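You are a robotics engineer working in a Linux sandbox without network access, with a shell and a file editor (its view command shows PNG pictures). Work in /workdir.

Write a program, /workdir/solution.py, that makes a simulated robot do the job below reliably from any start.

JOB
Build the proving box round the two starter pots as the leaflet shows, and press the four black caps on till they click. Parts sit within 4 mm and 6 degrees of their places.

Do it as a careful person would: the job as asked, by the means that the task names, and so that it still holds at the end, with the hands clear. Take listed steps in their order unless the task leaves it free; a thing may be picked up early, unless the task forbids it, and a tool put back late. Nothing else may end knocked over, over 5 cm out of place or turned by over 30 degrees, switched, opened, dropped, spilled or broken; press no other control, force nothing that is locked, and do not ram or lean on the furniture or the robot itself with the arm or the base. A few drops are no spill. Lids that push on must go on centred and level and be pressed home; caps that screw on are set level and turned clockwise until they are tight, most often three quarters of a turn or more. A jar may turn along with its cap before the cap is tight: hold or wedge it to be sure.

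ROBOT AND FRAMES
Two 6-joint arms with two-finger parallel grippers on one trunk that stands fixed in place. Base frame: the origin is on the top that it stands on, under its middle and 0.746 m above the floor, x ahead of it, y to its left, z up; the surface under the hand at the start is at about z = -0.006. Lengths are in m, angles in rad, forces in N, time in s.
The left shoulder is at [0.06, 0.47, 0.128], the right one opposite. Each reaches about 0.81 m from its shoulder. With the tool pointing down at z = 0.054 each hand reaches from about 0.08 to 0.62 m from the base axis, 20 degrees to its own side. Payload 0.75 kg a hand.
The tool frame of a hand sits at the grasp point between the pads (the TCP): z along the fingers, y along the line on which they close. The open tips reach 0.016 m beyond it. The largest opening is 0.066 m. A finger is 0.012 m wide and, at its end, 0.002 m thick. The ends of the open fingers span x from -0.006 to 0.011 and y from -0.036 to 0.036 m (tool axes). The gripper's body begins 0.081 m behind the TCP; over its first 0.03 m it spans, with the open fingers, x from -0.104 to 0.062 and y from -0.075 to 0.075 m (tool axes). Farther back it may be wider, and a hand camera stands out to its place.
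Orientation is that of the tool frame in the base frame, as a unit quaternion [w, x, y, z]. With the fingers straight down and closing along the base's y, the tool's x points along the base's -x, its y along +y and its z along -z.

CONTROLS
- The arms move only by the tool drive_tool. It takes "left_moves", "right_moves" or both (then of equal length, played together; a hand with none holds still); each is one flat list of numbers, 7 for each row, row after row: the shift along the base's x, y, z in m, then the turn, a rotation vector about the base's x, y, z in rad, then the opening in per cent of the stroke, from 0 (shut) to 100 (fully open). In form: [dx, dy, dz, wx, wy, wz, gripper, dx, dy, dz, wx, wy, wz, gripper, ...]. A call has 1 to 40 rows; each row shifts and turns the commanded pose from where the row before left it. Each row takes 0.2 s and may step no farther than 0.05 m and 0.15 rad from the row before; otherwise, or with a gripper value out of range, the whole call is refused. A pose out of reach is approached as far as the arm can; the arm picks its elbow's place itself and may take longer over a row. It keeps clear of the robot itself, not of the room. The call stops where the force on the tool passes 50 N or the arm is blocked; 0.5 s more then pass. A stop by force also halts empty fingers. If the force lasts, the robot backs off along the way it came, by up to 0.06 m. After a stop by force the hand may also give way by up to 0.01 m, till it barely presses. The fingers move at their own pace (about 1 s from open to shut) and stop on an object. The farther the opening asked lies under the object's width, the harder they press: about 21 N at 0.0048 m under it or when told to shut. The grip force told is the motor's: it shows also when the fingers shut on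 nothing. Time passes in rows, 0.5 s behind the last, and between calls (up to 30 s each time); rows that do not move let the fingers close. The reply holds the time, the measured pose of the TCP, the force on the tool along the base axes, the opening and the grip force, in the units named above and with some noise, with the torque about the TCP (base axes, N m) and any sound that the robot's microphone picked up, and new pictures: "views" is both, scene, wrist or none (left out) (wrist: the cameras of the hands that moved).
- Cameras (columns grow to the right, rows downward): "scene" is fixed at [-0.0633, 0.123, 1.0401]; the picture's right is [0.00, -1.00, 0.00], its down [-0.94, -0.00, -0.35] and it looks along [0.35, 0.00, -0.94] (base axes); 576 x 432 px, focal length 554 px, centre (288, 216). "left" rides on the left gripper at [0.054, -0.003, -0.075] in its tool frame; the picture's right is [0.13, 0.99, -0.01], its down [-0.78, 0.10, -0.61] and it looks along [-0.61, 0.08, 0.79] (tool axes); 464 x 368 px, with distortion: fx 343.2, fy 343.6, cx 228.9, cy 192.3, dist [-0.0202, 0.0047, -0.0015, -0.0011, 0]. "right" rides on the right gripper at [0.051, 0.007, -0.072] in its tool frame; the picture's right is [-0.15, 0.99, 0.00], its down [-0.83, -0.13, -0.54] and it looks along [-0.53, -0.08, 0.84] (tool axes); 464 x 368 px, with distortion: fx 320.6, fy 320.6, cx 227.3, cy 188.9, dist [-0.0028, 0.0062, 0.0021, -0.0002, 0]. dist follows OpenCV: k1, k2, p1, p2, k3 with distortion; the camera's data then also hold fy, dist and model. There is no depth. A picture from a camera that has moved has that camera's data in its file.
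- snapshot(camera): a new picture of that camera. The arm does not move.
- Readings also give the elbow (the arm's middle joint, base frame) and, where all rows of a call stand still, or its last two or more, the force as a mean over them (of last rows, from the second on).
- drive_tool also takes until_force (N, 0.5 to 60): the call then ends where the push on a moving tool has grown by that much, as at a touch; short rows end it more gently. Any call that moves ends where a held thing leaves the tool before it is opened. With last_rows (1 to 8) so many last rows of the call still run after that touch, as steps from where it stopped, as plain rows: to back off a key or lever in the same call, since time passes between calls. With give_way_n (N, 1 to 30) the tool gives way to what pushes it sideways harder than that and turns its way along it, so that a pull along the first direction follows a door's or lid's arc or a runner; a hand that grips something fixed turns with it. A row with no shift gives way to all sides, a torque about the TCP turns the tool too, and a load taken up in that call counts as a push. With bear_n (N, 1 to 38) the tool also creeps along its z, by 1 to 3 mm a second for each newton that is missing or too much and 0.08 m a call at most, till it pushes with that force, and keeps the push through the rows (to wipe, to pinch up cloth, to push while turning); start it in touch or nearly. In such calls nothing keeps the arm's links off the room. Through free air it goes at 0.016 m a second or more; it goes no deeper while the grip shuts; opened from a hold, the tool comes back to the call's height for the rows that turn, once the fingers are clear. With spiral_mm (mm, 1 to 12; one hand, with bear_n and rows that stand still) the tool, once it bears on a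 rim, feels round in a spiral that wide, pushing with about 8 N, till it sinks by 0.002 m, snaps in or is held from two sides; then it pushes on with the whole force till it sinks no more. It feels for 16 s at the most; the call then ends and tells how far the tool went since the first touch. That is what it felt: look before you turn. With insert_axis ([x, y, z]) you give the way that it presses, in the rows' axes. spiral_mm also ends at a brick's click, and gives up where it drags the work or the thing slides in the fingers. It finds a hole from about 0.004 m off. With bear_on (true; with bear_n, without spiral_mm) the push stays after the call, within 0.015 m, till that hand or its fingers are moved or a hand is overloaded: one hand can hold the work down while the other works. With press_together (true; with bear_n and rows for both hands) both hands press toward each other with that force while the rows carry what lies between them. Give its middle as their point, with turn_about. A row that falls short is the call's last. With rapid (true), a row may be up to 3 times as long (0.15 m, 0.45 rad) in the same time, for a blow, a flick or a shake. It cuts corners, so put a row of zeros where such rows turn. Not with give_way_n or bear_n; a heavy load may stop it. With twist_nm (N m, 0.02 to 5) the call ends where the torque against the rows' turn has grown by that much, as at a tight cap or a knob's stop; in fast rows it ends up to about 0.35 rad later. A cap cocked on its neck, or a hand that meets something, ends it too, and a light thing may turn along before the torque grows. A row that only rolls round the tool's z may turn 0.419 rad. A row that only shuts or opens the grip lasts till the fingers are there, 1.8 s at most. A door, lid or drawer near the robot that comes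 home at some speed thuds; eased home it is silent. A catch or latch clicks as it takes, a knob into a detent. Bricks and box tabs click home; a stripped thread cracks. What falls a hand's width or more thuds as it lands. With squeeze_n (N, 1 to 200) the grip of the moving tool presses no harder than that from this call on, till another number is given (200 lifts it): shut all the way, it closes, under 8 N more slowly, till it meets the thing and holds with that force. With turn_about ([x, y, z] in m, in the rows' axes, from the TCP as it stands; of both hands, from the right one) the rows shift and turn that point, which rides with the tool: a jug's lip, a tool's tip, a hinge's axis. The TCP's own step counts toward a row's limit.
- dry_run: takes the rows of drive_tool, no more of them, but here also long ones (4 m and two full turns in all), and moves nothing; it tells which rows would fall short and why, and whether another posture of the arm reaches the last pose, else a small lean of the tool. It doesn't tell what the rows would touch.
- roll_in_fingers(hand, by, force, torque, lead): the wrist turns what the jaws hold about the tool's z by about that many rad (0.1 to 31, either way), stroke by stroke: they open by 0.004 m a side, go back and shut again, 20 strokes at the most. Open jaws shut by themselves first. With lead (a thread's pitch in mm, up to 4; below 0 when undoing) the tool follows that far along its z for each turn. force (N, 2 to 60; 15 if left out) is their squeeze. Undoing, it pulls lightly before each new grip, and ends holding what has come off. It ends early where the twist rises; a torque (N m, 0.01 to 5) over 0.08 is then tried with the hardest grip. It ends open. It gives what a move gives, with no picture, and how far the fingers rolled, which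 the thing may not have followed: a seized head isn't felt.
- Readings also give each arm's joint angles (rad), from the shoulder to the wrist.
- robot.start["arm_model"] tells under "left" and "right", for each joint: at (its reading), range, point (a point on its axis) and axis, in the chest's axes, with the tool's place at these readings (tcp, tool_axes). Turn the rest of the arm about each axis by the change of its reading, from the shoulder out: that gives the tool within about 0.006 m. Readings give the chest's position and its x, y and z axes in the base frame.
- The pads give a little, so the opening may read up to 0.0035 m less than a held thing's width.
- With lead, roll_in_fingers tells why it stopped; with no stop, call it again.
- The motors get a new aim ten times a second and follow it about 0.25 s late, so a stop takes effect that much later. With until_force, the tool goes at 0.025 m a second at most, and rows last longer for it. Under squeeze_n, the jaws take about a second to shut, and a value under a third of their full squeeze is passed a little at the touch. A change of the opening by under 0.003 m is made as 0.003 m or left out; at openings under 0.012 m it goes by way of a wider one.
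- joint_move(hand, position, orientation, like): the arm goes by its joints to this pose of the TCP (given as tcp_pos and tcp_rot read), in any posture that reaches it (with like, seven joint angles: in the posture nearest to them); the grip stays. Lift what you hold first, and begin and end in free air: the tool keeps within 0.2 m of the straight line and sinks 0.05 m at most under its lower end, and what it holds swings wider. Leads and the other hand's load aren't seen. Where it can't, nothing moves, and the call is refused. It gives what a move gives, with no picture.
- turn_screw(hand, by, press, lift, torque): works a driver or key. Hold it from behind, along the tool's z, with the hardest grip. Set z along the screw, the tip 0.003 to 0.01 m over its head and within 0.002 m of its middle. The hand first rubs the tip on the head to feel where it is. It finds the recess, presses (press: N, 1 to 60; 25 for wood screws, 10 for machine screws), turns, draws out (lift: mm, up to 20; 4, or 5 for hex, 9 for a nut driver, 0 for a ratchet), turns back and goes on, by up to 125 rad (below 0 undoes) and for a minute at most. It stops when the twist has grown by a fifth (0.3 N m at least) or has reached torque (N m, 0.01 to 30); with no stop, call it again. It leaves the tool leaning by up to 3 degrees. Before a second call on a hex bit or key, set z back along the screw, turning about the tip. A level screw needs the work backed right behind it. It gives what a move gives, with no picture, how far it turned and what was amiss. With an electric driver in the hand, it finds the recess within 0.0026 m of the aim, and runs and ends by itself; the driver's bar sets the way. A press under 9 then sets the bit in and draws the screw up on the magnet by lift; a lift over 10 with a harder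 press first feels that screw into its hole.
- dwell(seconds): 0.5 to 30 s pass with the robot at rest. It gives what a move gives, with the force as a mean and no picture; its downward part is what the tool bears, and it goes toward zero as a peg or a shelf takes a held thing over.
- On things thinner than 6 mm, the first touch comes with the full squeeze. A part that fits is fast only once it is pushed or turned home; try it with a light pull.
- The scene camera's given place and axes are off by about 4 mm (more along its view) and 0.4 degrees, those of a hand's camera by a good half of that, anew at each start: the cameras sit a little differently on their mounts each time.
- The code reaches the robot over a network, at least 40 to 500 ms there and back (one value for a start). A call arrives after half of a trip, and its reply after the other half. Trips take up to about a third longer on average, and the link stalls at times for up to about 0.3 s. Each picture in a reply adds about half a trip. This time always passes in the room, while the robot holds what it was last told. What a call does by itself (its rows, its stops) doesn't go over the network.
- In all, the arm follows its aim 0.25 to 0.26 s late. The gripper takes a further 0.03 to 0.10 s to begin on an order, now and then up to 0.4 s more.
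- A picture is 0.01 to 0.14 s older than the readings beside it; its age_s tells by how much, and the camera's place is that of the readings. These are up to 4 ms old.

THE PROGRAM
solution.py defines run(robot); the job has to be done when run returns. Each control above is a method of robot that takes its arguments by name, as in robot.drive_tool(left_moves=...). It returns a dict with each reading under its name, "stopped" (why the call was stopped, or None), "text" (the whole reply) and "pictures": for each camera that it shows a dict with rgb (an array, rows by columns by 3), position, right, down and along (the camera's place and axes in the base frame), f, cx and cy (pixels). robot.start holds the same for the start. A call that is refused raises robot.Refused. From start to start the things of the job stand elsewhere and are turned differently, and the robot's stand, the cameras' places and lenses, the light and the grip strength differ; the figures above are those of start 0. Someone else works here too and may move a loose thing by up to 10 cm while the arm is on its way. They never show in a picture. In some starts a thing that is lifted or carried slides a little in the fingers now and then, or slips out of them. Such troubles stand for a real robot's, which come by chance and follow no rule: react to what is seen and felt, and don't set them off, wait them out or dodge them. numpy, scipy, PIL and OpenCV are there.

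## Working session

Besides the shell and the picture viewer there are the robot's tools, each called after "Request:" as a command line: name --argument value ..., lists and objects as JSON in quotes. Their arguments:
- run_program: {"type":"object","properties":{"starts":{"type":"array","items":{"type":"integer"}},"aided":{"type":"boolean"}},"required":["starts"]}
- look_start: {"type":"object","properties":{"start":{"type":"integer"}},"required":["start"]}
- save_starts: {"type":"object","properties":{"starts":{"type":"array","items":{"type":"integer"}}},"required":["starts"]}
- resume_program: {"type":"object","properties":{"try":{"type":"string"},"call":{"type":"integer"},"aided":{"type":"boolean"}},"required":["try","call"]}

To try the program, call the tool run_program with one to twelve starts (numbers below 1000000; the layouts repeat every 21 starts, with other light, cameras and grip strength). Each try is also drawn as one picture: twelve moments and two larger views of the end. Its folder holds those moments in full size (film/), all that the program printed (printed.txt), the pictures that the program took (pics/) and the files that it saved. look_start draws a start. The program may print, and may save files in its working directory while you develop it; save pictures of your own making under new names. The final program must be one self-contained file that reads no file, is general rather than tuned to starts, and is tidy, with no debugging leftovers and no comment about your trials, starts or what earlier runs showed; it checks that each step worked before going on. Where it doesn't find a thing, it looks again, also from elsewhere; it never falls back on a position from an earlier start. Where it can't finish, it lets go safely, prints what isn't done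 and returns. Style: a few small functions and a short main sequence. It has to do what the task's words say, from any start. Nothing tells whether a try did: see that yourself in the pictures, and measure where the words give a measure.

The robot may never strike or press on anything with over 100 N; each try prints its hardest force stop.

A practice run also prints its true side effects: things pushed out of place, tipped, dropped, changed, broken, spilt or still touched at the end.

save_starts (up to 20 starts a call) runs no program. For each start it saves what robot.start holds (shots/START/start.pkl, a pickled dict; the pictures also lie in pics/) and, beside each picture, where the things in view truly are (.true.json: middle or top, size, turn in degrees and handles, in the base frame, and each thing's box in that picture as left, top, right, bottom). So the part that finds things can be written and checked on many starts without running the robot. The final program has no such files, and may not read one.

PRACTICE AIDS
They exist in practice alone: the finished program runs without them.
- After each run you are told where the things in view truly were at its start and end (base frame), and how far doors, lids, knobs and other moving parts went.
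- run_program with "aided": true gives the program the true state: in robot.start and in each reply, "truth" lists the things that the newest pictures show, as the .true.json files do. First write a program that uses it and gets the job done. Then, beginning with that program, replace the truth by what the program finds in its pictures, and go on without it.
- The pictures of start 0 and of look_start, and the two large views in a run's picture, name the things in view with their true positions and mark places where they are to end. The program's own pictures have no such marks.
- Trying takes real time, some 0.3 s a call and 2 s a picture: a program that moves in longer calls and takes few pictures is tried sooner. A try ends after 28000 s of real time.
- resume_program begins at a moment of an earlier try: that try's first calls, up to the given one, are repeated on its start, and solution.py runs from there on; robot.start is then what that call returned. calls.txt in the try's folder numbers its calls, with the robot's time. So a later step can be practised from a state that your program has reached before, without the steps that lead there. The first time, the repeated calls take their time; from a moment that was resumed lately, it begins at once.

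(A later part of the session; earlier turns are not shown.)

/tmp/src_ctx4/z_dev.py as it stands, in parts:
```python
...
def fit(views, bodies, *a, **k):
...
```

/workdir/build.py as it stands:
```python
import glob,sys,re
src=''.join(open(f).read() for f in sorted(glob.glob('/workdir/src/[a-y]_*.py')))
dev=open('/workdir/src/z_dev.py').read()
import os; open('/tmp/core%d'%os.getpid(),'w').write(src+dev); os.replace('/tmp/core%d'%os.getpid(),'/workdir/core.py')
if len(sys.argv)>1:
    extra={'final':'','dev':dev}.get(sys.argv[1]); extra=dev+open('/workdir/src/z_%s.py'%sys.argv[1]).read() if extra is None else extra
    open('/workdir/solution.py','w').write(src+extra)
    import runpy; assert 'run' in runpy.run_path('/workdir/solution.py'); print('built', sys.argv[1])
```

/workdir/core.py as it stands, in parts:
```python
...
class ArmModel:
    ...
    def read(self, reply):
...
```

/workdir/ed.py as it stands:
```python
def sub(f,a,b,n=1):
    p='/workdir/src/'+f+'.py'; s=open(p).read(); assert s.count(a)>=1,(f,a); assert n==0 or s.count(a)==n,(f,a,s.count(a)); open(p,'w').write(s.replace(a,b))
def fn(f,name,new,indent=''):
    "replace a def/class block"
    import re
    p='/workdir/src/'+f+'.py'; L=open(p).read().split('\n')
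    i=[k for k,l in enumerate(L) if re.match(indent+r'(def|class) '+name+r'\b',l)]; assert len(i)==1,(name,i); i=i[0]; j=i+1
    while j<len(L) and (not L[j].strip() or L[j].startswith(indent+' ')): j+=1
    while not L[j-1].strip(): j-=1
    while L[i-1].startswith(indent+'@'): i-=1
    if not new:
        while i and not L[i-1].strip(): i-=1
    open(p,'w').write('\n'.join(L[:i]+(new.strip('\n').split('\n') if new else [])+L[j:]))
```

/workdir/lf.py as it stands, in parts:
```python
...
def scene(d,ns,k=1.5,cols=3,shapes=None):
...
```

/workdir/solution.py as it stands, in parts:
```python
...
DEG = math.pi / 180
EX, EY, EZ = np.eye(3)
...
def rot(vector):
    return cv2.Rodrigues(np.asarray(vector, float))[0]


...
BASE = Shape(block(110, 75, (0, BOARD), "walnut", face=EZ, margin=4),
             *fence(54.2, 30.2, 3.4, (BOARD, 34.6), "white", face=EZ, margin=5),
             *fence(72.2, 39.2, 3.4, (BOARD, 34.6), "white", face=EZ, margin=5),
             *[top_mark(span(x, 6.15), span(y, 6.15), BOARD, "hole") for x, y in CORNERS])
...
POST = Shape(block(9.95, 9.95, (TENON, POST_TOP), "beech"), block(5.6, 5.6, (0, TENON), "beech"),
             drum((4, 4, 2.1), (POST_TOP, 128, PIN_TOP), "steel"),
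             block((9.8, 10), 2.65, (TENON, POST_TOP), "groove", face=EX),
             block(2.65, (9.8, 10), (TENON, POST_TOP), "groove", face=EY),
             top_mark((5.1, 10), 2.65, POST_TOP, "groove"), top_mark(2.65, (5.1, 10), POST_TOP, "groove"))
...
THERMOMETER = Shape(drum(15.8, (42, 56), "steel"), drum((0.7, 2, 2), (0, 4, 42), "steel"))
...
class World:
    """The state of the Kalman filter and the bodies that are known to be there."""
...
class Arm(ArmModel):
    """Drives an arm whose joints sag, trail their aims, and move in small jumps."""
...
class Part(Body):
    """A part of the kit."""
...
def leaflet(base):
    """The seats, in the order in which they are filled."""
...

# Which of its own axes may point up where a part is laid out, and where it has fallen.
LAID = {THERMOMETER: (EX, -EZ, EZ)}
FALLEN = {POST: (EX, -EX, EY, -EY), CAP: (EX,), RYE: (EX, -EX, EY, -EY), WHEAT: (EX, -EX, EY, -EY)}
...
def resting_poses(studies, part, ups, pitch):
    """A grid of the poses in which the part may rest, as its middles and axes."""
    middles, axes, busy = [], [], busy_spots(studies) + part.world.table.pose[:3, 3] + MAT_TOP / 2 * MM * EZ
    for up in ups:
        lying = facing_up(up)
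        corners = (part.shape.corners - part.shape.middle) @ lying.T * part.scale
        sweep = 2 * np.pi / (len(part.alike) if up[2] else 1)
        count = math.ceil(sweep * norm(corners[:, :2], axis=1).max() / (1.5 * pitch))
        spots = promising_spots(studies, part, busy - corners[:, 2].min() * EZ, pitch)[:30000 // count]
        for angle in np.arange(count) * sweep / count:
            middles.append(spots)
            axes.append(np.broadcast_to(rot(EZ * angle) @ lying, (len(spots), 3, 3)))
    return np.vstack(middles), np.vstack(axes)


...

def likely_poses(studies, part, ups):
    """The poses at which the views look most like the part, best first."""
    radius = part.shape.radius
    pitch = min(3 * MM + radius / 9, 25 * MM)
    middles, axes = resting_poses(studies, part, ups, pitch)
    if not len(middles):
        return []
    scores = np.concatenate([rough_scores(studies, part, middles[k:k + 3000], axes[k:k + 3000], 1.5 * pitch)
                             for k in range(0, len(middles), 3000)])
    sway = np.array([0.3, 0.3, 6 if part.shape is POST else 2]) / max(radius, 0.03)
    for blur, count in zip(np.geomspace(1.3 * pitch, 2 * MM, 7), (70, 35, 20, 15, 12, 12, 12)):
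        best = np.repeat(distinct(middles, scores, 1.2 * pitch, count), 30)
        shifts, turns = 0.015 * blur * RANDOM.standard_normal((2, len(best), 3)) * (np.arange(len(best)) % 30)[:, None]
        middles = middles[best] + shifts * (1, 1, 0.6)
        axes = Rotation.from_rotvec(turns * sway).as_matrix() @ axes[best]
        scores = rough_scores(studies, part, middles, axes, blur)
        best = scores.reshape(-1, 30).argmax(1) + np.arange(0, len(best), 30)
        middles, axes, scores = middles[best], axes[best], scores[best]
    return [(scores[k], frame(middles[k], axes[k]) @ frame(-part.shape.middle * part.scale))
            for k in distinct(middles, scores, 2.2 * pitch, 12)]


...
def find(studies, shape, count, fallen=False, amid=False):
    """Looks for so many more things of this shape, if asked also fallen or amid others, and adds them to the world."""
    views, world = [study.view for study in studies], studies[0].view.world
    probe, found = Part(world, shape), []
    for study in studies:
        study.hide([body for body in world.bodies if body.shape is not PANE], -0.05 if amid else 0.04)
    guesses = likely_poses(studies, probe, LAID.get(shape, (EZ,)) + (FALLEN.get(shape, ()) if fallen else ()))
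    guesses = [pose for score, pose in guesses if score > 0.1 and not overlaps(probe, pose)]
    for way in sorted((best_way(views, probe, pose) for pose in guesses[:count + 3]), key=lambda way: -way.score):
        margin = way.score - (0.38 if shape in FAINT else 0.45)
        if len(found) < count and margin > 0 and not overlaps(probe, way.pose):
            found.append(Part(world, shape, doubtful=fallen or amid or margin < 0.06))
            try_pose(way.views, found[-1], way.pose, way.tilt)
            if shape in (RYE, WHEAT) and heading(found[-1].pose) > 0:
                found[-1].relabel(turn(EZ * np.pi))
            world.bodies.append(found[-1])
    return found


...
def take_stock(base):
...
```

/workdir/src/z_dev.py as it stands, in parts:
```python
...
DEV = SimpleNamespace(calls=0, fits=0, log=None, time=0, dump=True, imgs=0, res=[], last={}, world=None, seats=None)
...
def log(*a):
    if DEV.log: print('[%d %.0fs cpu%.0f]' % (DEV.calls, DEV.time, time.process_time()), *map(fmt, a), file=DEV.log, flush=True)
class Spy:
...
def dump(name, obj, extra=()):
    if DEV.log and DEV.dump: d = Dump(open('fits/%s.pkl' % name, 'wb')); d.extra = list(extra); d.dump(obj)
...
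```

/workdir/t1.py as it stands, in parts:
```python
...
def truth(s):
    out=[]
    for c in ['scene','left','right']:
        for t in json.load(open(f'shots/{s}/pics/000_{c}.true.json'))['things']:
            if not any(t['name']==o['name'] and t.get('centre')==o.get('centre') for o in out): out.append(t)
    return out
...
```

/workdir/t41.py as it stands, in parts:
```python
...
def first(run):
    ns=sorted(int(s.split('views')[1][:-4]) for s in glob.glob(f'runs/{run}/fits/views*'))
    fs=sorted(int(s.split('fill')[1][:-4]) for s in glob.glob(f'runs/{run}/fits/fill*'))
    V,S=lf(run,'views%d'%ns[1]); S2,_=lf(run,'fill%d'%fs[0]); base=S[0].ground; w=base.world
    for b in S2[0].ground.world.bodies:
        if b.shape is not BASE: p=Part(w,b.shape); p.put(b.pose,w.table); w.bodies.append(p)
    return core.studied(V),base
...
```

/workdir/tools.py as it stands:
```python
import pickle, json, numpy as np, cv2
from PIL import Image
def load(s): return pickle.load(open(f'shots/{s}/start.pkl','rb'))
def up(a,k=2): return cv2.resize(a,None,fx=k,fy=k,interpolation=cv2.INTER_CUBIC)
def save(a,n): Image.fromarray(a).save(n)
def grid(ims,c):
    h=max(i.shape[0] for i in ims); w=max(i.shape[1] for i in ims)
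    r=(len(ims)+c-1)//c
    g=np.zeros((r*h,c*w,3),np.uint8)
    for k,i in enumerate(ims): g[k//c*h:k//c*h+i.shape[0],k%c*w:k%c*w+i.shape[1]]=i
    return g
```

Request:
run_program --starts '[84,65,69,70,71,73,78,81,82,83]'

```text
start 84: the program ran to its end; ended at 1648 s after 717 calls; force stops 0; side effects: none; picture: runs/029_start84/film.png
truly, at the start (base frame, m): proving box base middle [0.35, 0.163, 0.012], turned -100.0 degrees; water dish middle [0.289, 0.513, 0.013], turned -146.0 degrees; pot shelf middle [0.397, 0.497, 0.03], turned -100.0 degrees; rye starter pot middle [0.279, 0.368, 0.036], turned -100.0 degrees; wheat starter pot middle [0.371, 0.351, 0.036], turned -100.0 degrees; corner post middle [0.273, -0.006, 0.073], turned -100.0 degrees; corner post middle [0.261, -0.075, 0.073], turned -10.0 degrees; corner post middle [0.249, -0.144, 0.073], turned -100.0 degrees; corner post middle [0.243, -0.188, 0.073], turned 171.0 degrees; window pane middle [0.394, -0.083, 0.054], turned -100.0 degrees; end panel middle [0.334, -0.036, 0.054], turned -100.0 degrees; window pane middle [0.455, -0.094, 0.054], turned -100.0 degrees; end panel middle [0.312, -0.163, 0.054], turned -100.0 degrees; proving box lid middle [0.498, 0.416, 0.022], turned 80.0 degrees; dial thermometer middle [0.365, -0.254, 0.021], turned -144.0 degrees; post cap middle [0.205, 0.006, 0.013], turned -100.0 degrees
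truly, at the end (base frame, m): proving box base middle [0.35, 0.163, 0.012], turned -100.0 degrees; corner post middle [0.314, 0.259, 0.077], turned -100.0 degrees; corner post middle [0.386, 0.068, 0.077], turned 81.0 degrees; corner post middle [0.284, 0.086, 0.077], turned -11.0 degrees; window pane middle [0.3, 0.173, 0.075], turned -100.0 degrees; end panel middle [0.334, 0.077, 0.075], turned -9.0 degrees; proving box lid middle [0.35, 0.164, 0.144], turned -100.0 degrees; dial thermometer middle [0.38, 0.159, 0.12], turned 157.0 degrees; post cap middle [0.314, 0.259, 0.144], turned -44.0 degrees; post cap middle [0.416, 0.241, 0.144], turned -15.0 degrees; post cap middle [0.284, 0.086, 0.144], turned -92.0 degrees; post cap middle [0.386, 0.068, 0.144], turned 180.0 degrees; washing-up liquid middle [0.482, -0.442, 0.107], turned -96.0 degrees; lid board middle [0.411, 0.432, -0.001], turned -100.0 degrees; kitchen roll middle [0.327, 0.726, 0.109], turned 94.0 degrees
The box is built and its four caps are pressed on.

start 65: the program ran to its end; ended at 1705 s after 743 calls; force stops 0; side effects: none; picture: runs/029_start65/film.png
truly, at the start (base frame, m): proving box base middle [0.335, -0.087, 0.015], turned -84.0 degrees; water dish middle [0.137, 0.239, 0.013], turned 88.0 degrees; pot shelf middle [0.287, 0.26, 0.034], turned -84.0 degrees; rye starter pot middle [0.209, 0.094, 0.04], turned -84.0 degrees; wheat starter pot middle [0.304, 0.104, 0.04], turned -84.0 degrees; corner post middle [0.304, -0.266, 0.078], turned -84.0 degrees; corner post middle [0.312, -0.339, 0.078], turned 6.0 degrees; corner post middle [0.32, -0.411, 0.078], turned -84.0 degrees; corner post middle [0.328, -0.484, 0.078], turned -174.0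 degrees; window pane middle [0.448, -0.309, 0.059], turned -84.0 degrees; end panel middle [0.374, -0.279, 0.059], turned -84.0 degrees; window pane middle [0.512, -0.302, 0.059], turned -84.0 degrees; end panel middle [0.388, -0.413, 0.059], turned -84.0 degrees; proving box lid middle [0.409, 0.208, 0.025], turned -85.0 degrees; dial thermometer middle [0.555, -0.464, 0.025], turned -143.0 degrees; post cap middle [0.233, -0.274, 0.016], turned -84.0 degrees
truly, at the end (base frame, m): proving box base middle [0.335, -0.087, 0.015], turned -84.0 degrees; pot shelf middle [0.336, -0.087, 0.055], turned -84.0 degrees; corner post middle [0.272, -0.001, 0.083], turned -83.0 degrees; corner post middle [0.291, -0.183, 0.083], turned 6.0 degrees; corner post middle [0.379, 0.01, 0.083], turned -174.0 degrees; corner post middle [0.398, -0.171, 0.083], turned 96.0 degrees; end panel middle [0.326, 0.005, 0.081], turned 6.0 degrees; window pane middle [0.282, -0.093, 0.081], turned -84.0 degrees; end panel middle [0.345, -0.177, 0.081], turned -174.0 degrees; proving box lid middle [0.335, -0.086, 0.152], turned -84.0 degrees; dial thermometer middle [0.367, -0.083, 0.127], turned -155.0 degrees; post cap middle [0.379, 0.01, 0.152], turned -142.0 degrees; post cap middle [0.398, -0.172, 0.152], turned -174.0 degrees; post cap middle [0.291, -0.183, 0.152], turned 94.0 degrees; post cap middle [0.272, -0.001, 0.152], turned -38.0 degrees; washing-up liquid middle [0.285, -0.651, 0.109], turned -145.0 degrees
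A step has to be repeated: it is not where it was.
The box is built and its four caps are pressed on.

start 69: the program ran to its end; ended at 2067 s after 769 calls; force stops 0; side effects: none; picture: runs/029_start69/film.png
truly, at the start (base frame, m): proving box base middle [0.349, -0.02, 0.015], turned -85.0 degrees; water dish middle [0.192, 0.332, 0.017], turned -178.0 degrees; pot shelf middle [0.31, 0.326, 0.033], turned -85.0 degrees; rye starter pot middle [0.231, 0.166, 0.039], turned -85.0 degrees; wheat starter pot middle [0.323, 0.174, 0.039], turned -85.0 degrees; corner post middle [0.323, -0.211, 0.071], turned -85.0 degrees; corner post middle [0.328, -0.276, 0.071], turned 5.0 degrees; corner post middle [0.333, -0.34, 0.071], turned -85.0 degrees; corner post middle [0.328, -0.425, 0.071], turned -2.0 degrees; window pane middle [0.449, -0.252, 0.054], turned -85.0 degrees; end panel middle [0.384, -0.224, 0.054], turned -85.0 degrees; window pane middle [0.506, -0.247, 0.054], turned -85.0 degrees; end panel middle [0.394, -0.343, 0.054], turned -85.0 degrees; proving box lid middle [0.427, 0.272, 0.025], turned -87.0 degrees; dial thermometer middle [0.44, -0.401, 0.024], turned 13.0 degrees; post cap middle [0.259, -0.216, 0.016], turned -85.0 degrees
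truly, at the end (base frame, m): proving box base middle [0.349, -0.02, 0.015], turned -85.0 degrees; pot shelf middle [0.35, -0.021, 0.051], turned 95.0 degrees; corner post middle [0.39, 0.065, 0.075], turned -177.0 degrees; corner post middle [0.308, -0.105, 0.075], turned 5.0 degrees; corner post middle [0.295, 0.057, 0.075], turned -85.0 degrees; corner post middle [0.404, -0.097, 0.075], turned 95.0 degrees; end panel middle [0.356, -0.101, 0.073], turned -175.0 degrees; window pane middle [0.301, -0.024, 0.073], turned -85.0 degrees; end panel middle [0.342, 0.061, 0.073], turned 5.0 degrees; proving box lid middle [0.349, -0.02, 0.137], turned -85.0 degrees; dial thermometer middle [0.378, -0.018, 0.115], turned -135.0 degrees; post cap middle [0.295, 0.057, 0.137], turned -111.0 degrees; post cap middle [0.404, -0.097, 0.137], turned -92.0 degrees; post cap middle [0.39, 0.065, 0.137], turned 36.0 degrees; post cap middle [0.308, -0.105, 0.137], turned 87.0 degrees; washing-up liquid middle [0.527, -0.558, 0.111], turned 176.0 degrees
A step has to be repeated: it is not where it was.
A step has to be repeated: it slipped out of the fingers.
The box is built and its four caps are pressed on.

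start 70: the program ran to its end; ended at 1915 s after 804 calls; force stops 0; side effects: none; picture: runs/029_start70/film.png
truly, at the start (base frame, m): proving box base middle [0.338, -0.129, 0.013], turned -79.0 degrees; water dish middle [0.105, 0.209, 0.012], turned -123.0 degrees; pot shelf middle [0.263, 0.203, 0.03], turned -79.0 degrees; rye starter pot middle [0.193, 0.053, 0.036], turned -79.0 degrees; wheat starter pot middle [0.288, 0.071, 0.036], turned -79.0 degrees; corner post middle [0.329, -0.319, 0.071], turned -79.0 degrees; corner post middle [0.342, -0.385, 0.071], turned 11.0 degrees; corner post middle [0.354, -0.45, 0.071], turned -79.0 degrees; corner post middle [0.367, -0.516, 0.071], turned -86.0 degrees; window pane middle [0.463, -0.347, 0.053], turned -79.0 degrees; end panel middle [0.394, -0.325, 0.053], turned -79.0 degrees; window pane middle [0.521, -0.336, 0.053], turned -79.0 degrees; end panel middle [0.417, -0.446, 0.053], turned -79.0 degrees; proving box lid middle [0.388, 0.171, 0.022], turned 101.0 degrees; dial thermometer middle [0.43, -0.535, 0.022], turned -134.0 degrees; post cap middle [0.264, -0.331, 0.014], turned -79.0 degrees
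truly, at the end (base frame, m): proving box base middle [0.338, -0.129, 0.013], turned -79.0 degrees; corner post middle [0.401, -0.202, 0.075], turned 101.0 degrees; corner post middle [0.305, -0.221, 0.075], turned 11.0 degrees; corner post middle [0.274, -0.056, 0.075], turned -79.0 degrees; window pane middle [0.289, -0.138, 0.073], turned -79.0 degrees; end panel middle [0.353, -0.211, 0.073], turned -169.0 degrees; proving box lid middle [0.338, -0.129, 0.138], turned -79.0 degrees; dial thermometer middle [0.367, -0.123, 0.116], turned -114.0 degrees; post cap middle [0.274, -0.056, 0.138], turned -38.0 degrees; post cap middle [0.37, -0.038, 0.138], turned 20.0 degrees; post cap middle [0.305, -0.221, 0.138], turned -63.0 degrees; post cap middle [0.402, -0.202, 0.138], turned 109.0 degrees; pane board middle [0.406, -0.406, 0.017], turned -79.0 degrees; kitchen roll middle [0.252, -0.765, 0.111], turned 117.0 degrees; lid board middle [0.299, 0.153, 0.0], turned -79.0 degrees
A step has to be repeated: it slipped out of the fingers.
A step has to be repeated: it is not where it was.
The box is built and its four caps are pressed on.

start 71: the program ran to its end; ended at 1866 s after 738 calls; force stops 0; side effects: none; picture: runs/029_start71/film.png
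truly, at the start (base frame, m): proving box base middle [0.329, -0.096, 0.008], turned -77.0 degrees; water dish middle [0.072, 0.225, 0.005], turned 81.0 degrees; pot shelf middle [0.241, 0.24, 0.025], turned -77.0 degrees; rye starter pot middle [0.182, 0.071, 0.031], turned -77.0 degrees; wheat starter pot middle [0.275, 0.093, 0.031], turned -77.0 degrees; corner post middle [0.331, -0.291, 0.063], turned -77.0 degrees; corner post middle [0.346, -0.352, 0.063], turned 13.0 degrees; corner post middle [0.36, -0.414, 0.063], turned -77.0 degrees; corner post middle [0.374, -0.476, 0.063], turned -167.0 degrees; window pane middle [0.46, -0.313, 0.047], turned -77.0 degrees; end panel middle [0.393, -0.295, 0.047], turned -77.0 degrees; window pane middle [0.514, -0.301, 0.047], turned -77.0 degrees; end panel middle [0.419, -0.409, 0.047], turned -77.0 degrees; proving box lid middle [0.364, 0.214, 0.018], turned 102.0 degrees; dial thermometer middle [0.607, -0.484, 0.018], turned 26.0 degrees; post cap middle [0.27, -0.304, 0.009], turned -77.0 degrees
truly, at the end (base frame, m): proving box base middle [0.329, -0.096, 0.008], turned -77.0 degrees; pot shelf middle [0.33, -0.097, 0.043], turned 103.0 degrees; corner post middle [0.302, -0.184, 0.067], turned 13.0 degrees; corner post middle [0.392, -0.163, 0.067], turned 103.0 degrees; corner post middle [0.266, -0.03, 0.067], turned -77.0 degrees; corner post middle [0.357, -0.009, 0.067], turned -167.0 degrees; window pane middle [0.284, -0.107, 0.065], turned -77.0 degrees; end panel middle [0.311, -0.019, 0.065], turned -167.0 degrees; end panel middle [0.347, -0.174, 0.065], turned 13.0 degrees; proving box lid middle [0.33, -0.096, 0.127], turned -77.0 degrees; dial thermometer middle [0.357, -0.091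, 0.106], turned 54.0 degrees; post cap middle [0.357, -0.009, 0.127], turned -12.0 degrees; post cap middle [0.302, -0.185, 0.127], turned -42.0 degrees; post cap middle [0.266, -0.03, 0.127], turned -149.0 degrees; post cap middle [0.392, -0.163, 0.127], turned 115.0 degrees; pane board middle [0.407, -0.371, 0.012], turned -77.0 degrees
A step has to be repeated: it is not where it was.
The box is built and its four caps are pressed on.

start 73: the program ran to its end; ended at 1716 s after 684 calls; force stops 0; side effects: none; picture: runs/029_start73/film.png
truly, at the start (base frame, m): proving box base middle [0.338, 0.07, 0.013], turned -103.0 degrees; water dish middle [0.317, 0.458, 0.013], turned 73.0 degrees; pot shelf middle [0.405, 0.412, 0.031], turned -103.0 degrees; rye starter pot middle [0.279, 0.285, 0.037], turned -103.0 degrees; wheat starter pot middle [0.371, 0.264, 0.037], turned -103.0 degrees; corner post middle [0.251, -0.091, 0.075], turned -103.0 degrees; corner post middle [0.235, -0.161, 0.075], turned -13.0 degrees; corner post middle [0.219, -0.232, 0.075], turned -103.0 degrees; corner post middle [0.203, -0.303, 0.075], turned 167.0 degrees; window pane middle [0.372, -0.177, 0.056], turned -103.0 degrees; end panel middle [0.312, -0.126, 0.056], turned -103.0 degrees; window pane middle [0.434, -0.191, 0.056], turned -103.0 degrees; end panel middle [0.283, -0.255, 0.056], turned -103.0 degrees; proving box lid middle [0.511, 0.338, 0.022], turned 76.0 degrees; dial thermometer middle [0.43, -0.331, 0.022], turned -43.0 degrees; post cap middle [0.182, -0.075, 0.014], turned -103.0 degrees
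truly, at the end (base frame, m): proving box base middle [0.338, 0.07, 0.013], turned -103.0 degrees; pot shelf middle [0.339, 0.069, 0.052], turned -103.0 degrees; corner post middle [0.41, 0.147, 0.08], turned 167.0 degrees; corner post middle [0.306, 0.171, 0.08], turned -103.0 degrees; corner post middle [0.37, -0.03, 0.08], turned 77.0 degrees; corner post middle [0.266, -0.006, 0.08], turned -13.0 degrees; window pane middle [0.287, 0.082, 0.077], turned -103.0 degrees; end panel middle [0.358, 0.159, 0.077], turned -13.0 degrees; window pane middle [0.389, 0.059, 0.077], turned -103.0 degrees; end panel middle [0.318, -0.018, 0.077], turned -13.0 degrees; proving box lid middle [0.339, 0.07, 0.148], turned -103.0 degrees; dial thermometer middle [0.37, 0.063, 0.124], turned -123.0 degrees; post cap middle [0.41, 0.147, 0.148], turned -42.0 degrees; post cap middle [0.37, -0.03, 0.148], turned -166.0 degrees; post cap middle [0.306, 0.171, 0.148], turned 144.0 degrees; post cap middle [0.266, -0.006, 0.148], turned 161.0 degrees
The box is built and its four caps are pressed on.

start 78: the program ran to its end; ended at 1883 s after 748 calls; force stops 0; side effects: none; picture: runs/029_start78/film.png
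truly, at the start (base frame, m): proving box base middle [0.343, 0.122, 0.014], turned -103.0 degrees; water dish middle [0.293, 0.527, 0.015], turned -90.0 degrees; pot shelf middle [0.414, 0.463, 0.031], turned -103.0 degrees; rye starter pot middle [0.293, 0.335, 0.037], turned -103.0 degrees; wheat starter pot middle [0.379, 0.315, 0.037], turned -103.0 degrees; corner post middle [0.258, -0.05, 0.071], turned -103.0 degrees; corner post middle [0.243, -0.114, 0.071], turned -13.0 degrees; corner post middle [0.228, -0.177, 0.071], turned -103.0 degrees; corner post middle [0.213, -0.241, 0.071], turned -12.0 degrees; window pane middle [0.366, -0.129, 0.053], turned -103.0 degrees; end panel middle [0.313, -0.082, 0.053], turned -103.0 degrees; window pane middle [0.422, -0.142, 0.053], turned -103.0 degrees; end panel middle [0.286, -0.199, 0.053], turned -103.0 degrees; proving box lid middle [0.505, 0.377, 0.024], turned 77.0 degrees; dial thermometer middle [0.416, -0.28, 0.023], turned -72.0 degrees; post cap middle [0.196, -0.035, 0.015], turned -103.0 degrees
truly, at the end (base frame, m): proving box base middle [0.343, 0.122, 0.014], turned -103.0 degrees; corner post middle [0.315, 0.213, 0.074], turned -103.0 degrees; corner post middle [0.277, 0.054, 0.074], turned -14.0 degrees; end panel middle [0.362, 0.202, 0.073], turned -13.0 degrees; window pane middle [0.297, 0.134, 0.073], turned -103.0 degrees; proving box lid middle [0.343, 0.122, 0.136], turned -103.0 degrees; dial thermometer middle [0.371, 0.116, 0.114], turned -171.0 degrees; post cap middle [0.315, 0.213, 0.136], turned -10.0 degrees; post cap middle [0.277, 0.054, 0.136], turned -158.0 degrees; post cap middle [0.408, 0.191, 0.136], turned -17.0 degrees; post cap middle [0.371, 0.032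, 0.136], turned -142.0 degrees; lid board middle [0.423, 0.396, 0.002], turned -103.0 degrees; furniture polish can middle [0.472, 0.697, 0.105], turned -156.0 degrees; pane board middle [0.292, -0.159, 0.018], turned -103.0 degrees
The box is built and its four caps are pressed on.

start 81: the program ran to its end; ended at 2251 s after 909 calls; force stops 0; side effects: none; picture: runs/029_start81/film.png
truly, at the start (base frame, m): proving box base middle [0.343, -0.005, 0.008], turned -84.0 degrees; water dish middle [0.15, 0.317, 0.006], turned -148.0 degrees; pot shelf middle [0.301, 0.34, 0.025], turned -84.0 degrees; rye starter pot middle [0.229, 0.18, 0.031], turned -84.0 degrees; wheat starter pot middle [0.316, 0.188, 0.031], turned -84.0 degrees; corner post middle [0.32, -0.196, 0.065], turned -84.0 degrees; corner post middle [0.326, -0.261, 0.065], turned 6.0 degrees; corner post middle [0.333, -0.326, 0.065], turned -84.0 degrees; corner post middle [0.339, -0.391, 0.065], turned -174.0 degrees; window pane middle [0.447, -0.235, 0.048], turned -84.0 degrees; end panel middle [0.382, -0.208, 0.048], turned -84.0 degrees; window pane middle [0.505, -0.229, 0.048], turned -84.0 degrees; end panel middle [0.394, -0.327, 0.048], turned -84.0 degrees; proving box lid middle [0.412, 0.288, 0.017], turned 96.0 degrees; dial thermometer middle [0.491, -0.478, 0.018], turned 113.0 degrees; post cap middle [0.256, -0.202, 0.009], turned -84.0 degrees
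truly, at the end (base frame, m): proving box base middle [0.343, -0.005, 0.008], turned -84.0 degrees; corner post middle [0.304, -0.091, 0.069], turned 4.0 degrees; corner post middle [0.383, 0.081, 0.069], turned -175.0 degrees; corner post middle [0.399, -0.082, 0.069], turned 96.0 degrees; corner post middle [0.287, 0.071, 0.069], turned -84.0 degrees; window pane middle [0.296, -0.01, 0.067], turned -84.0 degrees; proving box lid middle [0.343, -0.005, 0.131], turned -84.0 degrees; dial thermometer middle [0.371, -0.003, 0.109], turned -166.0 degrees; post cap middle [0.287, 0.071, 0.131], turned -109.0 degrees; post cap middle [0.399, -0.082, 0.131], turned -19.0 degrees; post cap middle [0.304, -0.091, 0.131], turned -112.0 degrees; post cap middle [0.383, 0.081, 0.131], turned -8.0 degrees; lid board middle [0.33, 0.28, -0.004], turned -84.0 degrees; pane board middle [0.386, -0.288, 0.013], turned -84.0 degrees; furniture polish can middle [0.6, -0.588, 0.099], turned -149.0 degrees
A step has to be repeated: it is not where it was.
The box is built and its four caps are pressed on.

start 82: the simulator could not run this start; take another

start 83: the program ran to its end; ended at 3405 s after 1260 calls; force stops 0; side effects: none; picture: runs/029_start83/film.png
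truly, at the start (base frame, m): proving box base middle [0.372, 0.116, 0.011], turned -97.0 degrees; water dish middle [0.309, 0.481, 0.012], turned 55.0 degrees; pot shelf middle [0.404, 0.461, 0.029], turned -97.0 degrees; rye starter pot middle [0.288, 0.328, 0.035], turned -97.0 degrees; wheat starter pot middle [0.511, 0.211, 0.025], turned 155.0 degrees; corner post middle [0.305, -0.059, 0.071], turned -97.0 degrees; corner post middle [0.296, -0.127, 0.071], turned -7.0 degrees; corner post middle [0.288, -0.195, 0.071], turned -97.0 degrees; corner post middle [0.28, -0.262, 0.071], turned 77.0 degrees; window pane middle [0.426, -0.129, 0.052], turned -97.0 degrees; end panel middle [0.366, -0.086, 0.052], turned -97.0 degrees; window pane middle [0.486, -0.136, 0.052], turned -97.0 degrees; end panel middle [0.35, -0.21, 0.052], turned -97.0 degrees; proving box lid middle [0.514, 0.386, 0.021], turned 83.0 degrees; dial thermometer middle [0.415, -0.33, 0.01], turned 164.0 degrees; post cap middle [0.238, -0.051, 0.012], turned -97.0 degrees
truly, at the end (base frame, m): proving box base middle [0.372, 0.116, 0.011], turned -97.0 degrees; pot shelf middle [0.373, 0.116, 0.049], turned -97.0 degrees; corner post middle [0.433, 0.195, 0.075], turned 173.0 degrees; corner post middle [0.333, 0.208, 0.075], turned -97.0 degrees; corner post middle [0.411, 0.026, 0.075], turned 83.0 degrees; corner post middle [0.312, 0.038, 0.075], turned -7.0 degrees; window pane middle [0.322, 0.123, 0.073], turned -97.0 degrees; end panel middle [0.361, 0.032, 0.073], turned -7.0 degrees; proving box lid middle [0.372, 0.117, 0.139], turned -97.0 degrees; dial thermometer middle [0.415, -0.33, 0.01], turned 164.0 degrees; post cap middle [0.333, 0.208, 0.139], turned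 -50.0 degrees; post cap middle [0.433, 0.195, 0.139], turned -15.0 degrees; post cap middle [0.411, 0.026, 0.139], turned 162.0 degrees; post cap middle [0.312, 0.038, 0.139], turned -74.0 degrees; lid board middle [0.422, 0.397, -0.001], turned -97.0 degrees; pane board middle [0.352, -0.168, 0.016], turned -97.0 degrees
A step has to be repeated: it slipped out of the fingers.
A step has to be repeated: something is in the fingers' way.
A step has to be repeated: something is in the fingers' way.
A step has to be repeated: it is not to be seen.
A step has to be repeated: it is not to be seen.
A step has to be repeated: it is not to be seen.
A step has to be repeated: it is not to be seen.
A step has to be repeated: it is not to be seen.
A step has to be repeated: it is not to be seen.
A step has to be repeated: it is not to be seen.
A step has to be repeated: it is not to be seen.
Not done: thermometer. The first of these failed because it is not to be seen.
```

```bash
cd /workdir
ls runs/029_start83/pics | wc -l; ls runs/029_start83/pics | head -70 | tr '\n' ' '; cat runs/029_start83/pics/$(ls runs/029_start83/pics | grep json | sed -n 20p) | head -c 700; cat src/z_run2.py src/z_res.py; cat res.cfg | head -20
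```

```text
914
000_left.json 000_left.png 000_right.json 000_right.png 000_scene.json 000_scene.png 013_left.json 013_left.png 016_left.json 016_left.png 018_left.json 018_left.png 021_left.json 021_left.png 023_left.json 023_left.png 027_left.json 027_left.png 029_left.json 029_left.png 033_left.json 033_left.png 035_left.json 035_left.png 038_left.json 038_left.png 040_left.json 040_left.png 043_left.json 043_left.png 048_right.json 048_right.png 050_right.json 050_right.png 053_right.json 053_right.png 056_right.json 056_right.png 058_right.json 058_right.png 061_right.json 061_right.png 063_right.json 063_right.png 066_right.json 066_right.png 068_right.json 068_right.png 071_right.json 071_right.png 073_right.json 073_right.png 076_right.json 076_right.png 078_right.json 078_right.png 081_right.json 081_right.png 085_right.json 085_right.png 089_left.json 089_left.png 091_left.json 091_left.png 094_left.json 094_left.png 098_left.json 098_left.png 1000_left.json 1000_left.png {"position": [0.396, -0.2586, 0.4058], "right": [-0.508, -0.8612, 0.016], "down": [-0.7295, 0.44, 0.5236], "along": [-0.458, 0.2544, -0.8518], "f": 342.8, "cx": 220.3, "cy": 185.5, "fy": 343.9, "dist": [0.0283, 0.0051, -0.0004, 0.0003, 0], "model": "radial", "age_s": 0.039}def run(robot):
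    robot = Spy(robot)
    try: run1(robot)
    except Exception: log(traceback.format_exc()); print(traceback.format_exc()[-600:])
def run1(robot):
    w = World(); arms = [Arm(robot, w, n) for n in ('left', 'right')]; DEV.dump = False
    base, V = calibrate(w); log('BASE', base.pose[:3, 3] / MM, heading(base.pose) / DEG, w.scale, len(V))


class Load(pickle.Unpickler):
    def persistent_load(s, p):
        if p[0] == 'shape': return SHAPES[p[1]]
        if p[0] == 'grips': return HANDLING[SHAPES[p[1]]][3]
        if p[0] == 'class': return globals()[p[1]]
        if p[0] == 'img': return cv2.imread(f'{s.d}/fits/i{p[1]}.png')
        if p[0] in ('room', 'clutter'): return np.load(f'{s.d}/fits/{p[0]}.npy')
        if p[0] == 'cov':
            c = np.zeros((p[1], p[1])); c[np.ix_(p[2], p[2])] = np.frombuffer(p[3]).reshape(len(p[2]), -1); return c
def restore(robot, d, n):
    l = Load(open(f'/workdir/runs/{d}/fits/fill{n}.pkl', 'rb')); l.d = '/workdir/runs/' + d
    seats, step = l.load(); w = seats[0].ground.world
    w.clutter = np.zeros(CELLS.shape[:3]) - 3 * (w.off_unknown > 0) + 3 * (w.off_clutter < 0)
    DEV.world, DEV.seats, DEV.calls = w, seats, n
    for a in w.arms: a.robot = robot; vars(a.view).pop('colours', 0); a.read(robot.start)
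    return seats, step
def run(robot):
    try: exec(open('/workdir/res.cfg').read(), globals()); main(Spy(robot))
    except Exception: log(traceback.format_exc()); print(traceback.format_exc()[-600:])
def main(robot):
    best = [(sum(norm(tool_pose(a.shoulder, a.posture.readings)[:3, 3] - robot.start[a.name + '_tcp_pos']) for a in peek(d, n)), d, n) for d, n in CASES]
    seats, step = restore(robot, *min(best)[1:])
    if min(best)[1].startswith('020'): drop(step)
    persist(6, fill, step); log('END')
def drop(step):
    plan = next_move(step, unfinished(step)[1]); arm, part, seat = plan.arm, plan.part, plan.seat
    DEV.seat = seat
    pick(plan); arm.glide(raised(arm.hand.pose, 0.035))
    c = frame(apply(arm.hand.pose, PINCH))
    goals = [frame((-0.012, 0, 0)) @ c @ turn(rot(EZ * a) @ EX * (1.1 if part.shape is CAP else 0)) @ inverse(c) @ arm.hand.pose for a in np.arange(0, 6.2, .3)]
    arm.glide(min((g for g in goals if arm.solve(g) is not None), key=lambda g: g[2, 2] + 3 * Room(arm).crowding(arm.solve(g), STROKE)))
    arm.held = None; arm.open_to(STROKE); part.world.lose(part, 'test drop'); arm.glide(raised(arm.hand.pose, LIFT))
def peek(d, n):
    l = Load(open(f'/workdir/runs/{d}/fits/fill{n}.pkl', 'rb')); l.d = '/workdir/runs/' + d
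    return l.load()[0][0].ground.world.arms
CASES = [('026_start49', 553), ('020_start31', 271), ('020_start49', 542), ('020_start36', 594)]
```

View /workdir/runs/029_start83/film.png

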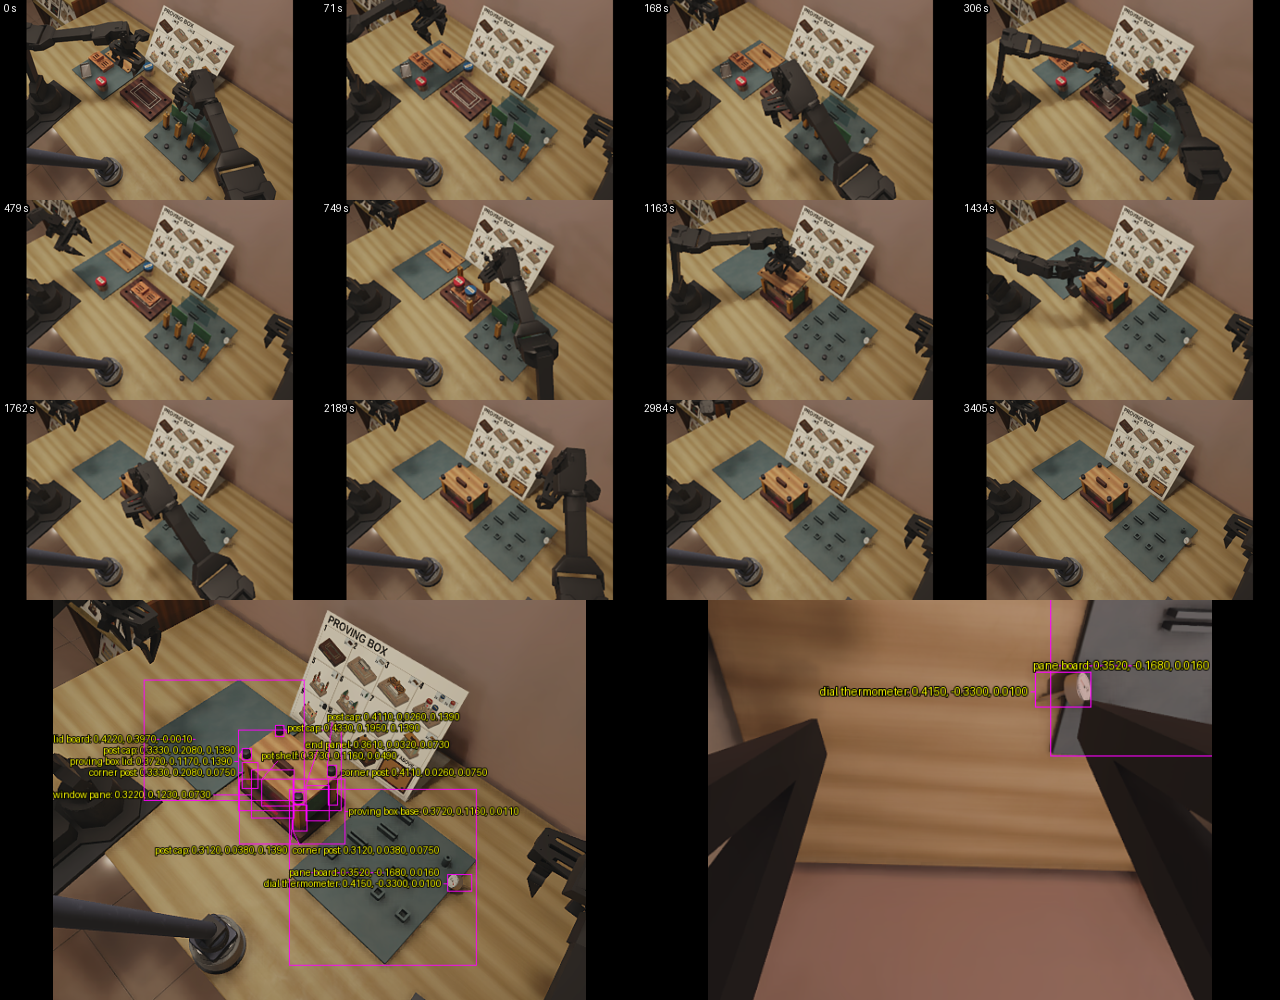

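Request:
save_starts --starts '[83,62,104,125,146,167,103,124,145,85,86,87,88,89,90,91,92,93,94,95]'

```text
shots/83: start.pkl, pics/000_scene.true.json, pics/000_right.true.json, pics/000_left.true.json
shots/62: start.pkl, pics/000_scene.true.json, pics/000_right.true.json, pics/000_left.true.json
shots/104: start.pkl, pics/000_scene.true.json, pics/000_right.true.json, pics/000_left.true.json
shots/125: start.pkl, pics/000_scene.true.json, pics/000_right.true.json, pics/000_left.true.json
shots/146: start.pkl, pics/000_scene.true.json, pics/000_right.true.json, pics/000_left.true.json
shots/167: start.pkl, pics/000_scene.true.json, pics/000_right.true.json, pics/000_left.true.json
shots/103: start.pkl, pics/000_scene.true.json, pics/000_right.true.json, pics/000_left.true.json
shots/124: start.pkl, pics/000_scene.true.json, pics/000_right.true.json, pics/000_left.true.json
shots/145: start.pkl, pics/000_scene.true.json, pics/000_right.true.json, pics/000_left.true.json
shots/85: start.pkl, pics/000_scene.true.json, pics/000_right.true.json, pics/000_left.true.json
shots/86: start.pkl, pics/000_scene.true.json, pics/000_right.true.json, pics/000_left.true.json
shots/87: start.pkl, pics/000_scene.true.json, pics/000_right.true.json, pics/000_left.true.json
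shots/88: start.pkl, pics/000_scene.true.json, pics/000_right.true.json, pics/000_left.true.json
shots/89: start.pkl, pics/000_scene.true.json, pics/000_right.true.json, pics/000_left.true.json
shots/90: start.pkl, pics/000_scene.true.json, pics/000_right.true.json, pics/000_left.true.json
shots/91: start.pkl, pics/000_scene.true.json, pics/000_right.true.json, pics/000_left.true.json
shots/92: start.pkl, pics/000_scene.true.json, pics/000_right.true.json, pics/000_left.true.json
shots/93: start.pkl, pics/000_scene.true.json, pics/000_right.true.json, pics/000_left.true.json
shots/94: start.pkl, pics/000_scene.true.json, pics/000_right.true.json, pics/000_left.true.json
shots/95: start.pkl, pics/000_scene.true.json, pics/000_right.true.json, pics/000_left.true.json
```

```bash
cd /workdir && cat t1.py | head -20 | cut -c1-200; python3 - <<'EOF'
import json,glob
print(open(glob.glob('/workdir/shots/21/pics/*scene.true.json')[0]).read()[:900])
EOF
```

```text
from tools import *
S=[s for s in range(20) if s!=17]
def truth(s):
    out=[]
    for c in ['scene','left','right']:
        for t in json.load(open(f'shots/{s}/pics/000_{c}.true.json'))['things']:
            if not any(t['name']==o['name'] and t.get('centre')==o.get('centre') for o in out): out.append(t)
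    return out
if __name__=='__main__':
  for s in S:
    d=load(s); T=truth(s)
    b=[t for t in T if t['name']=='proving box base'][0]
    p=d['pictures']['scene']
    print(s,'base',b['centre'],b['yaw'],b['size'],b['foot_top_z'],'sh',d['arm_model']['left']['point'][1],d['chest position'],'cam',p['position'],p['f'],'dist' in p)
{"time_s": 0.0, "things": [{"name": "proving box base", "centre": [0.35, 0.163, 0.012], "size": [0.227, 0.155, 0.036], "yaw": -100.0, "tilt": 0, "foot_top_z": [-0.006, 0.03], "box": [211, 192, 301, 279]}, {"name": "water dish", "centre": [0.289, 0.513, 0.013], "size": [0.103, 0.054, 0.018], "yaw": -146.0, "tilt": 0, "foot_top_z": [0.004, 0.022], "box": [223, 340, 276, 381]}, {"name": "pot shelf", "centre": [0.397, 0.497, 0.03], "size": [0.14, 0.072, 0.052], "yaw": -100.0, "tilt": 0, "foot_top_z": [0.004, 0.056], "box": [171, 310, 231, 380]}, {"name": "rye starter pot", "centre": [0.279, 0.368, 0.036], "size": [0.055, 0.055, 0.064], "yaw": -100.0, "tilt": 0, "foot_top_z": [0.004, 0.068], "box": [255, 280, 280, 315]}, {"name": "wheat starter pot", "centre": [0.371, 0.351, 0.036], "size": [0.055, 0.055, 0.064], "yaw": -100.0, "tilt": 0, "foot_top_z": [0.004, 0.068], "box": [218, 268, 243, 3
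```

```bash
cd /workdir && cat > t77.py <<'EOF'
from t1 import *
import os
N=sorted((int(n) for n in os.listdir('shots')),key=lambda n:(n%21,n))
for s in N:
    T=truth(s); b=[t for t in T if t['name']=='proving box base'][0]; z=b['foot_top_z'][0]; o='%2d %3d'%(s%21,s)
    for t in T:
        if any(k in t['name'] for k in('thermo',)) or (t.get('tilt',0)>2 or t['foot_top_z'][0]-z<.006) and any(k in t['name'] for k in('dish','shelf','starter','post','window','panel','box lid')):
            o+=' | %s %d,%d z%d..%d y%d t%d'%(t['name'].split()[-1][:5],*[1000*v for v in t['centre'][:2]],*[round(1000*(v-z)) for v in t['foot_top_z']],t['yaw'],t['tilt'])
    print(o)
EOF
python3 t77.py
```

```text
 0   0 | therm 367,-253 z8..47 y-144 t92
 0  21 | therm 367,-252 z9..46 y-144 t92
 0  42 | therm 365,-252 z7..47 y-144 t92
 1   1 | therm 356,-252 z6..48 y97 t92
 1  22 | therm 355,-245 z8..46 y97 t92
 1  43 | therm 357,-248 z9..45 y97 t92
 1  85 | therm 354,-246 z9..45 y97 t92
 2   2 | dish 137,239 z0..34 y88 t13 | therm 559,-458 z7..50 y-143 t92
 2  23 | dish 137,239 z0..34 y88 t13 | therm 561,-457 z6..51 y-143 t92
 2  86 | dish 137,239 z0..34 y88 t13 | therm 561,-458 z7..51 y-143 t92
 3   3 | therm 399,-315 z0..53 y-67 t180
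 3  24 | therm 374,-320 z0..53 y-87 t180 | cap 113,-190 z0..16 y130 t0
 3  45 | therm 395,-339 z0..53 y-63 t180
 3  87 | therm 374,-314 z0..53 y-69 t180
 4   4 | pane 428,-47 z10..111 y-95 t3 | pane 494,-78 z10..110 y-68 t7
 4  25 | pane 428,-47 z10..111 y-95 t3 | pane 494,-78 z10..110 y-68 t7 | therm 496,-240 z7..47 y-133 t92
 4  88 | pane 428,-47 z10..111 y-95 t3 | pane 494,-78 z10..110 y-68 t7 | therm 497,-242 z7..47 y-136 t92
 5   5 | therm 411,-223 z4..49 y167 t92
 5  26 | therm 417,-225 z8..45 y167 t92
 5  47 | therm 416,-224 z7..45 y167 t92
 5  89 | therm 416,-225 z7..45 y167 t92 | cap 128,-159 z0..17 y168 t0 | cap 181,-155 z0..17 y-148 t0
 6   6 | therm 443,-401 z8..43 y13 t92
 6  90 | therm 449,-399 z4..47 y13 t92
 7   7 | dish 105,209 z0..32 y-123 t9 | therm 422,-537 z4..47 y-134 t92
 7  91 | dish 105,209 z0..32 y-123 t9 | therm 430,-536 z8..43 y-134 t92
 8   8 | dish 73,226 z0..27 y83 t8 | therm 618,-524 z-3..34 y-73 t92
 8  92 | dish 72,225 z0..27 y82 t8 | therm 618,-488 z0..52 y-4 t180
 9   9 | therm 443,-160 z8..46 y-163 t92
 9  93 | therm 436,-158 z8..47 y-47 t92
10  10 | therm 431,-330 z7..49 y-43 t92
10  94 | therm 433,-332 z10..47 y-43 t92
11  11 | therm 120,-241 z0..54 y-159 t180
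11  95 | therm 169,-266 z-7..38 y-122 t92
12  12 | therm 536,-468 z7..45 y-126 t92
13  13 | therm 573,-505 z-3..35 y25 t92
14  14 | therm 412,-234 z8..47 y99 t92
15  15 | dish 293,527 z0..35 y-90 t16 | therm 418,-280 z7..44 y-72 t92
16  16 | dish 197,492 z0..16 y89 t0 | therm 255,-301 z5..46 y112 t92
18  18 | dish 150,317 z0..28 y-148 t7 | therm 492,-474 z0..53 y125 t180
19  19 | therm 432,-357 z7..44 y-123 t92
19 103 | therm 431,-356 z7..44 y-123 t92
19 124 | therm 432,-357 z7..44 y-123 t92
19 145 | therm 431,-356 z7..44 y-123 t92
20  62 | pot 513,219 z-3..74 y155 t14 | therm 402,-308 z4..48 y-146 t92
20  83 | pot 511,211 z0..62 y155 t0 | therm 415,-330 z-18..49 y164 t58
20 104 | pot 514,223 z-3..75 y155 t15 | therm 379,-262 z10..66 y-89 t180
20 125 | pot 512,215 z-2..73 y155 t12 | therm 379,-269 z10..66 y-87 t180
20 146 | pot 514,223 z-3..75 y155 t15 | therm 412,-325 z-18..49 y164 t58
20 167 | pot 513,221 z-3..74 y155 t14 | therm 414,-328 z-18..49 y164 t58
```

```bash
cd /workdir && cat > e1.py <<'EOF'
from ed import *
sub('k_find','''LAID = {THERMOMETER: (EX, -EZ, EZ)}''','''LAID = {THERMOMETER: (EX, -EZ, EZ, *[rot(EY * slant * DEG) @ EZ for slant in (60, 120, 150)])}''')
sub('k_find','Which of its own axes may point up','Which of its own directions may point up')
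sub('k_find','(len(part.alike) if up[2] else 1)','(1 if up[:2].any() else len(part.alike))')
sub('k_find','''def likely_poses(studies, part, ups):
    """The poses at which the views look most like the part, best first."""''','''def likely_poses(studies, part, ups, askew=False):
    """The poses at which the views look most like the part, best first. If asked, they may lean far."""''')
sub('k_find','''    sway = np.array([0.3, 0.3, 6 if part.shape is POST else 2])''','''    sway = np.array([2 if askew else 0.3] * 2 + [6 if part.shape is POST else 2])''')
sub('k_find','''(FALLEN.get(shape, ()) if fallen else ()))''','''(FALLEN.get(shape, ()) if fallen else ()), fallen)''')
EOF
python3 e1.py; cat > src/z_run2.py <<'EOF'
def run(robot):
    robot = Spy(robot)
    try: run1(robot)
    except Exception: log(traceback.format_exc()); print(traceback.format_exc()[-600:])
def run1(robot):
    w = World(); arms = [Arm(robot, w, n) for n in ('left', 'right')]; base = Part(w, BASE); seats = leaflet(base); DEV.world, DEV.seats = w, seats
    for arm in arms: fit([arm.view], arm.view.fingers)
    take_stock(base); dump('fill%d' % DEV.calls, (seats, seats[:1]))
EOF
tail -14 src/z_dev.py | cut -c1-220; python3 build.py run2
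```

```text
wrap(None, 'free_room', None, lambda r, x, b: (DEV.log and [np.save('fits/room.npy', np.float32(b.world.off_unknown)), np.save('fits/clutter.npy', np.float32(b.world.off_clutter))], log('BASE', b.pose[:3, 3] / MM, headin
wrap(None, 'studied', lambda V: dump('views%d' % DEV.calls, (V, DEV.seats), V))
wrap(None, 'leaflet', None, lambda r, x, b: vars(DEV).update(world=b.world, seats=r))
def why(room, angles, gap, ignore=None, extra=0):
    a = room.arm; p, wd = arm_cloud(a, angles, gap); T = tool_pose(a.shoulder, angles)
    p = np.vstack([p, apply(T, room.load)]); wd = np.r_[wd, np.full(len(room.load), .005)] + extra
    d = np.array([room.things.query(p)[0] - .0015, room.other.query(p)[0] - .025, .7 * (p[:, 2] - room.floor) + .002]) / wd
    k, i = np.unravel_index(d.argmin(), d.shape)
    who = NAME.get(id(min([b for b in a.world.bodies if b not in (ignore, a.held)], key=lambda b: norm(b.cloud() - p[i], axis=1).min()).shape)) if k == 0 else ('', 'arm', 'floor')[k]
    return '%.2f %s %s' % (1 - d.min(), who, (apply(inverse(T), p[i]) / MM).round().astype(int).tolist())
_run = run
def run(robot):
    try: _run(Spy(robot)); log('END', [s.name for s in DEV.seats if not s.part or s.shape is CAP and not s.fast]); dump('end', (DEV.seats, []))
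    except Exception: log(traceback.format_exc()); print(traceback.format_exc()[-600:])
built run2
```

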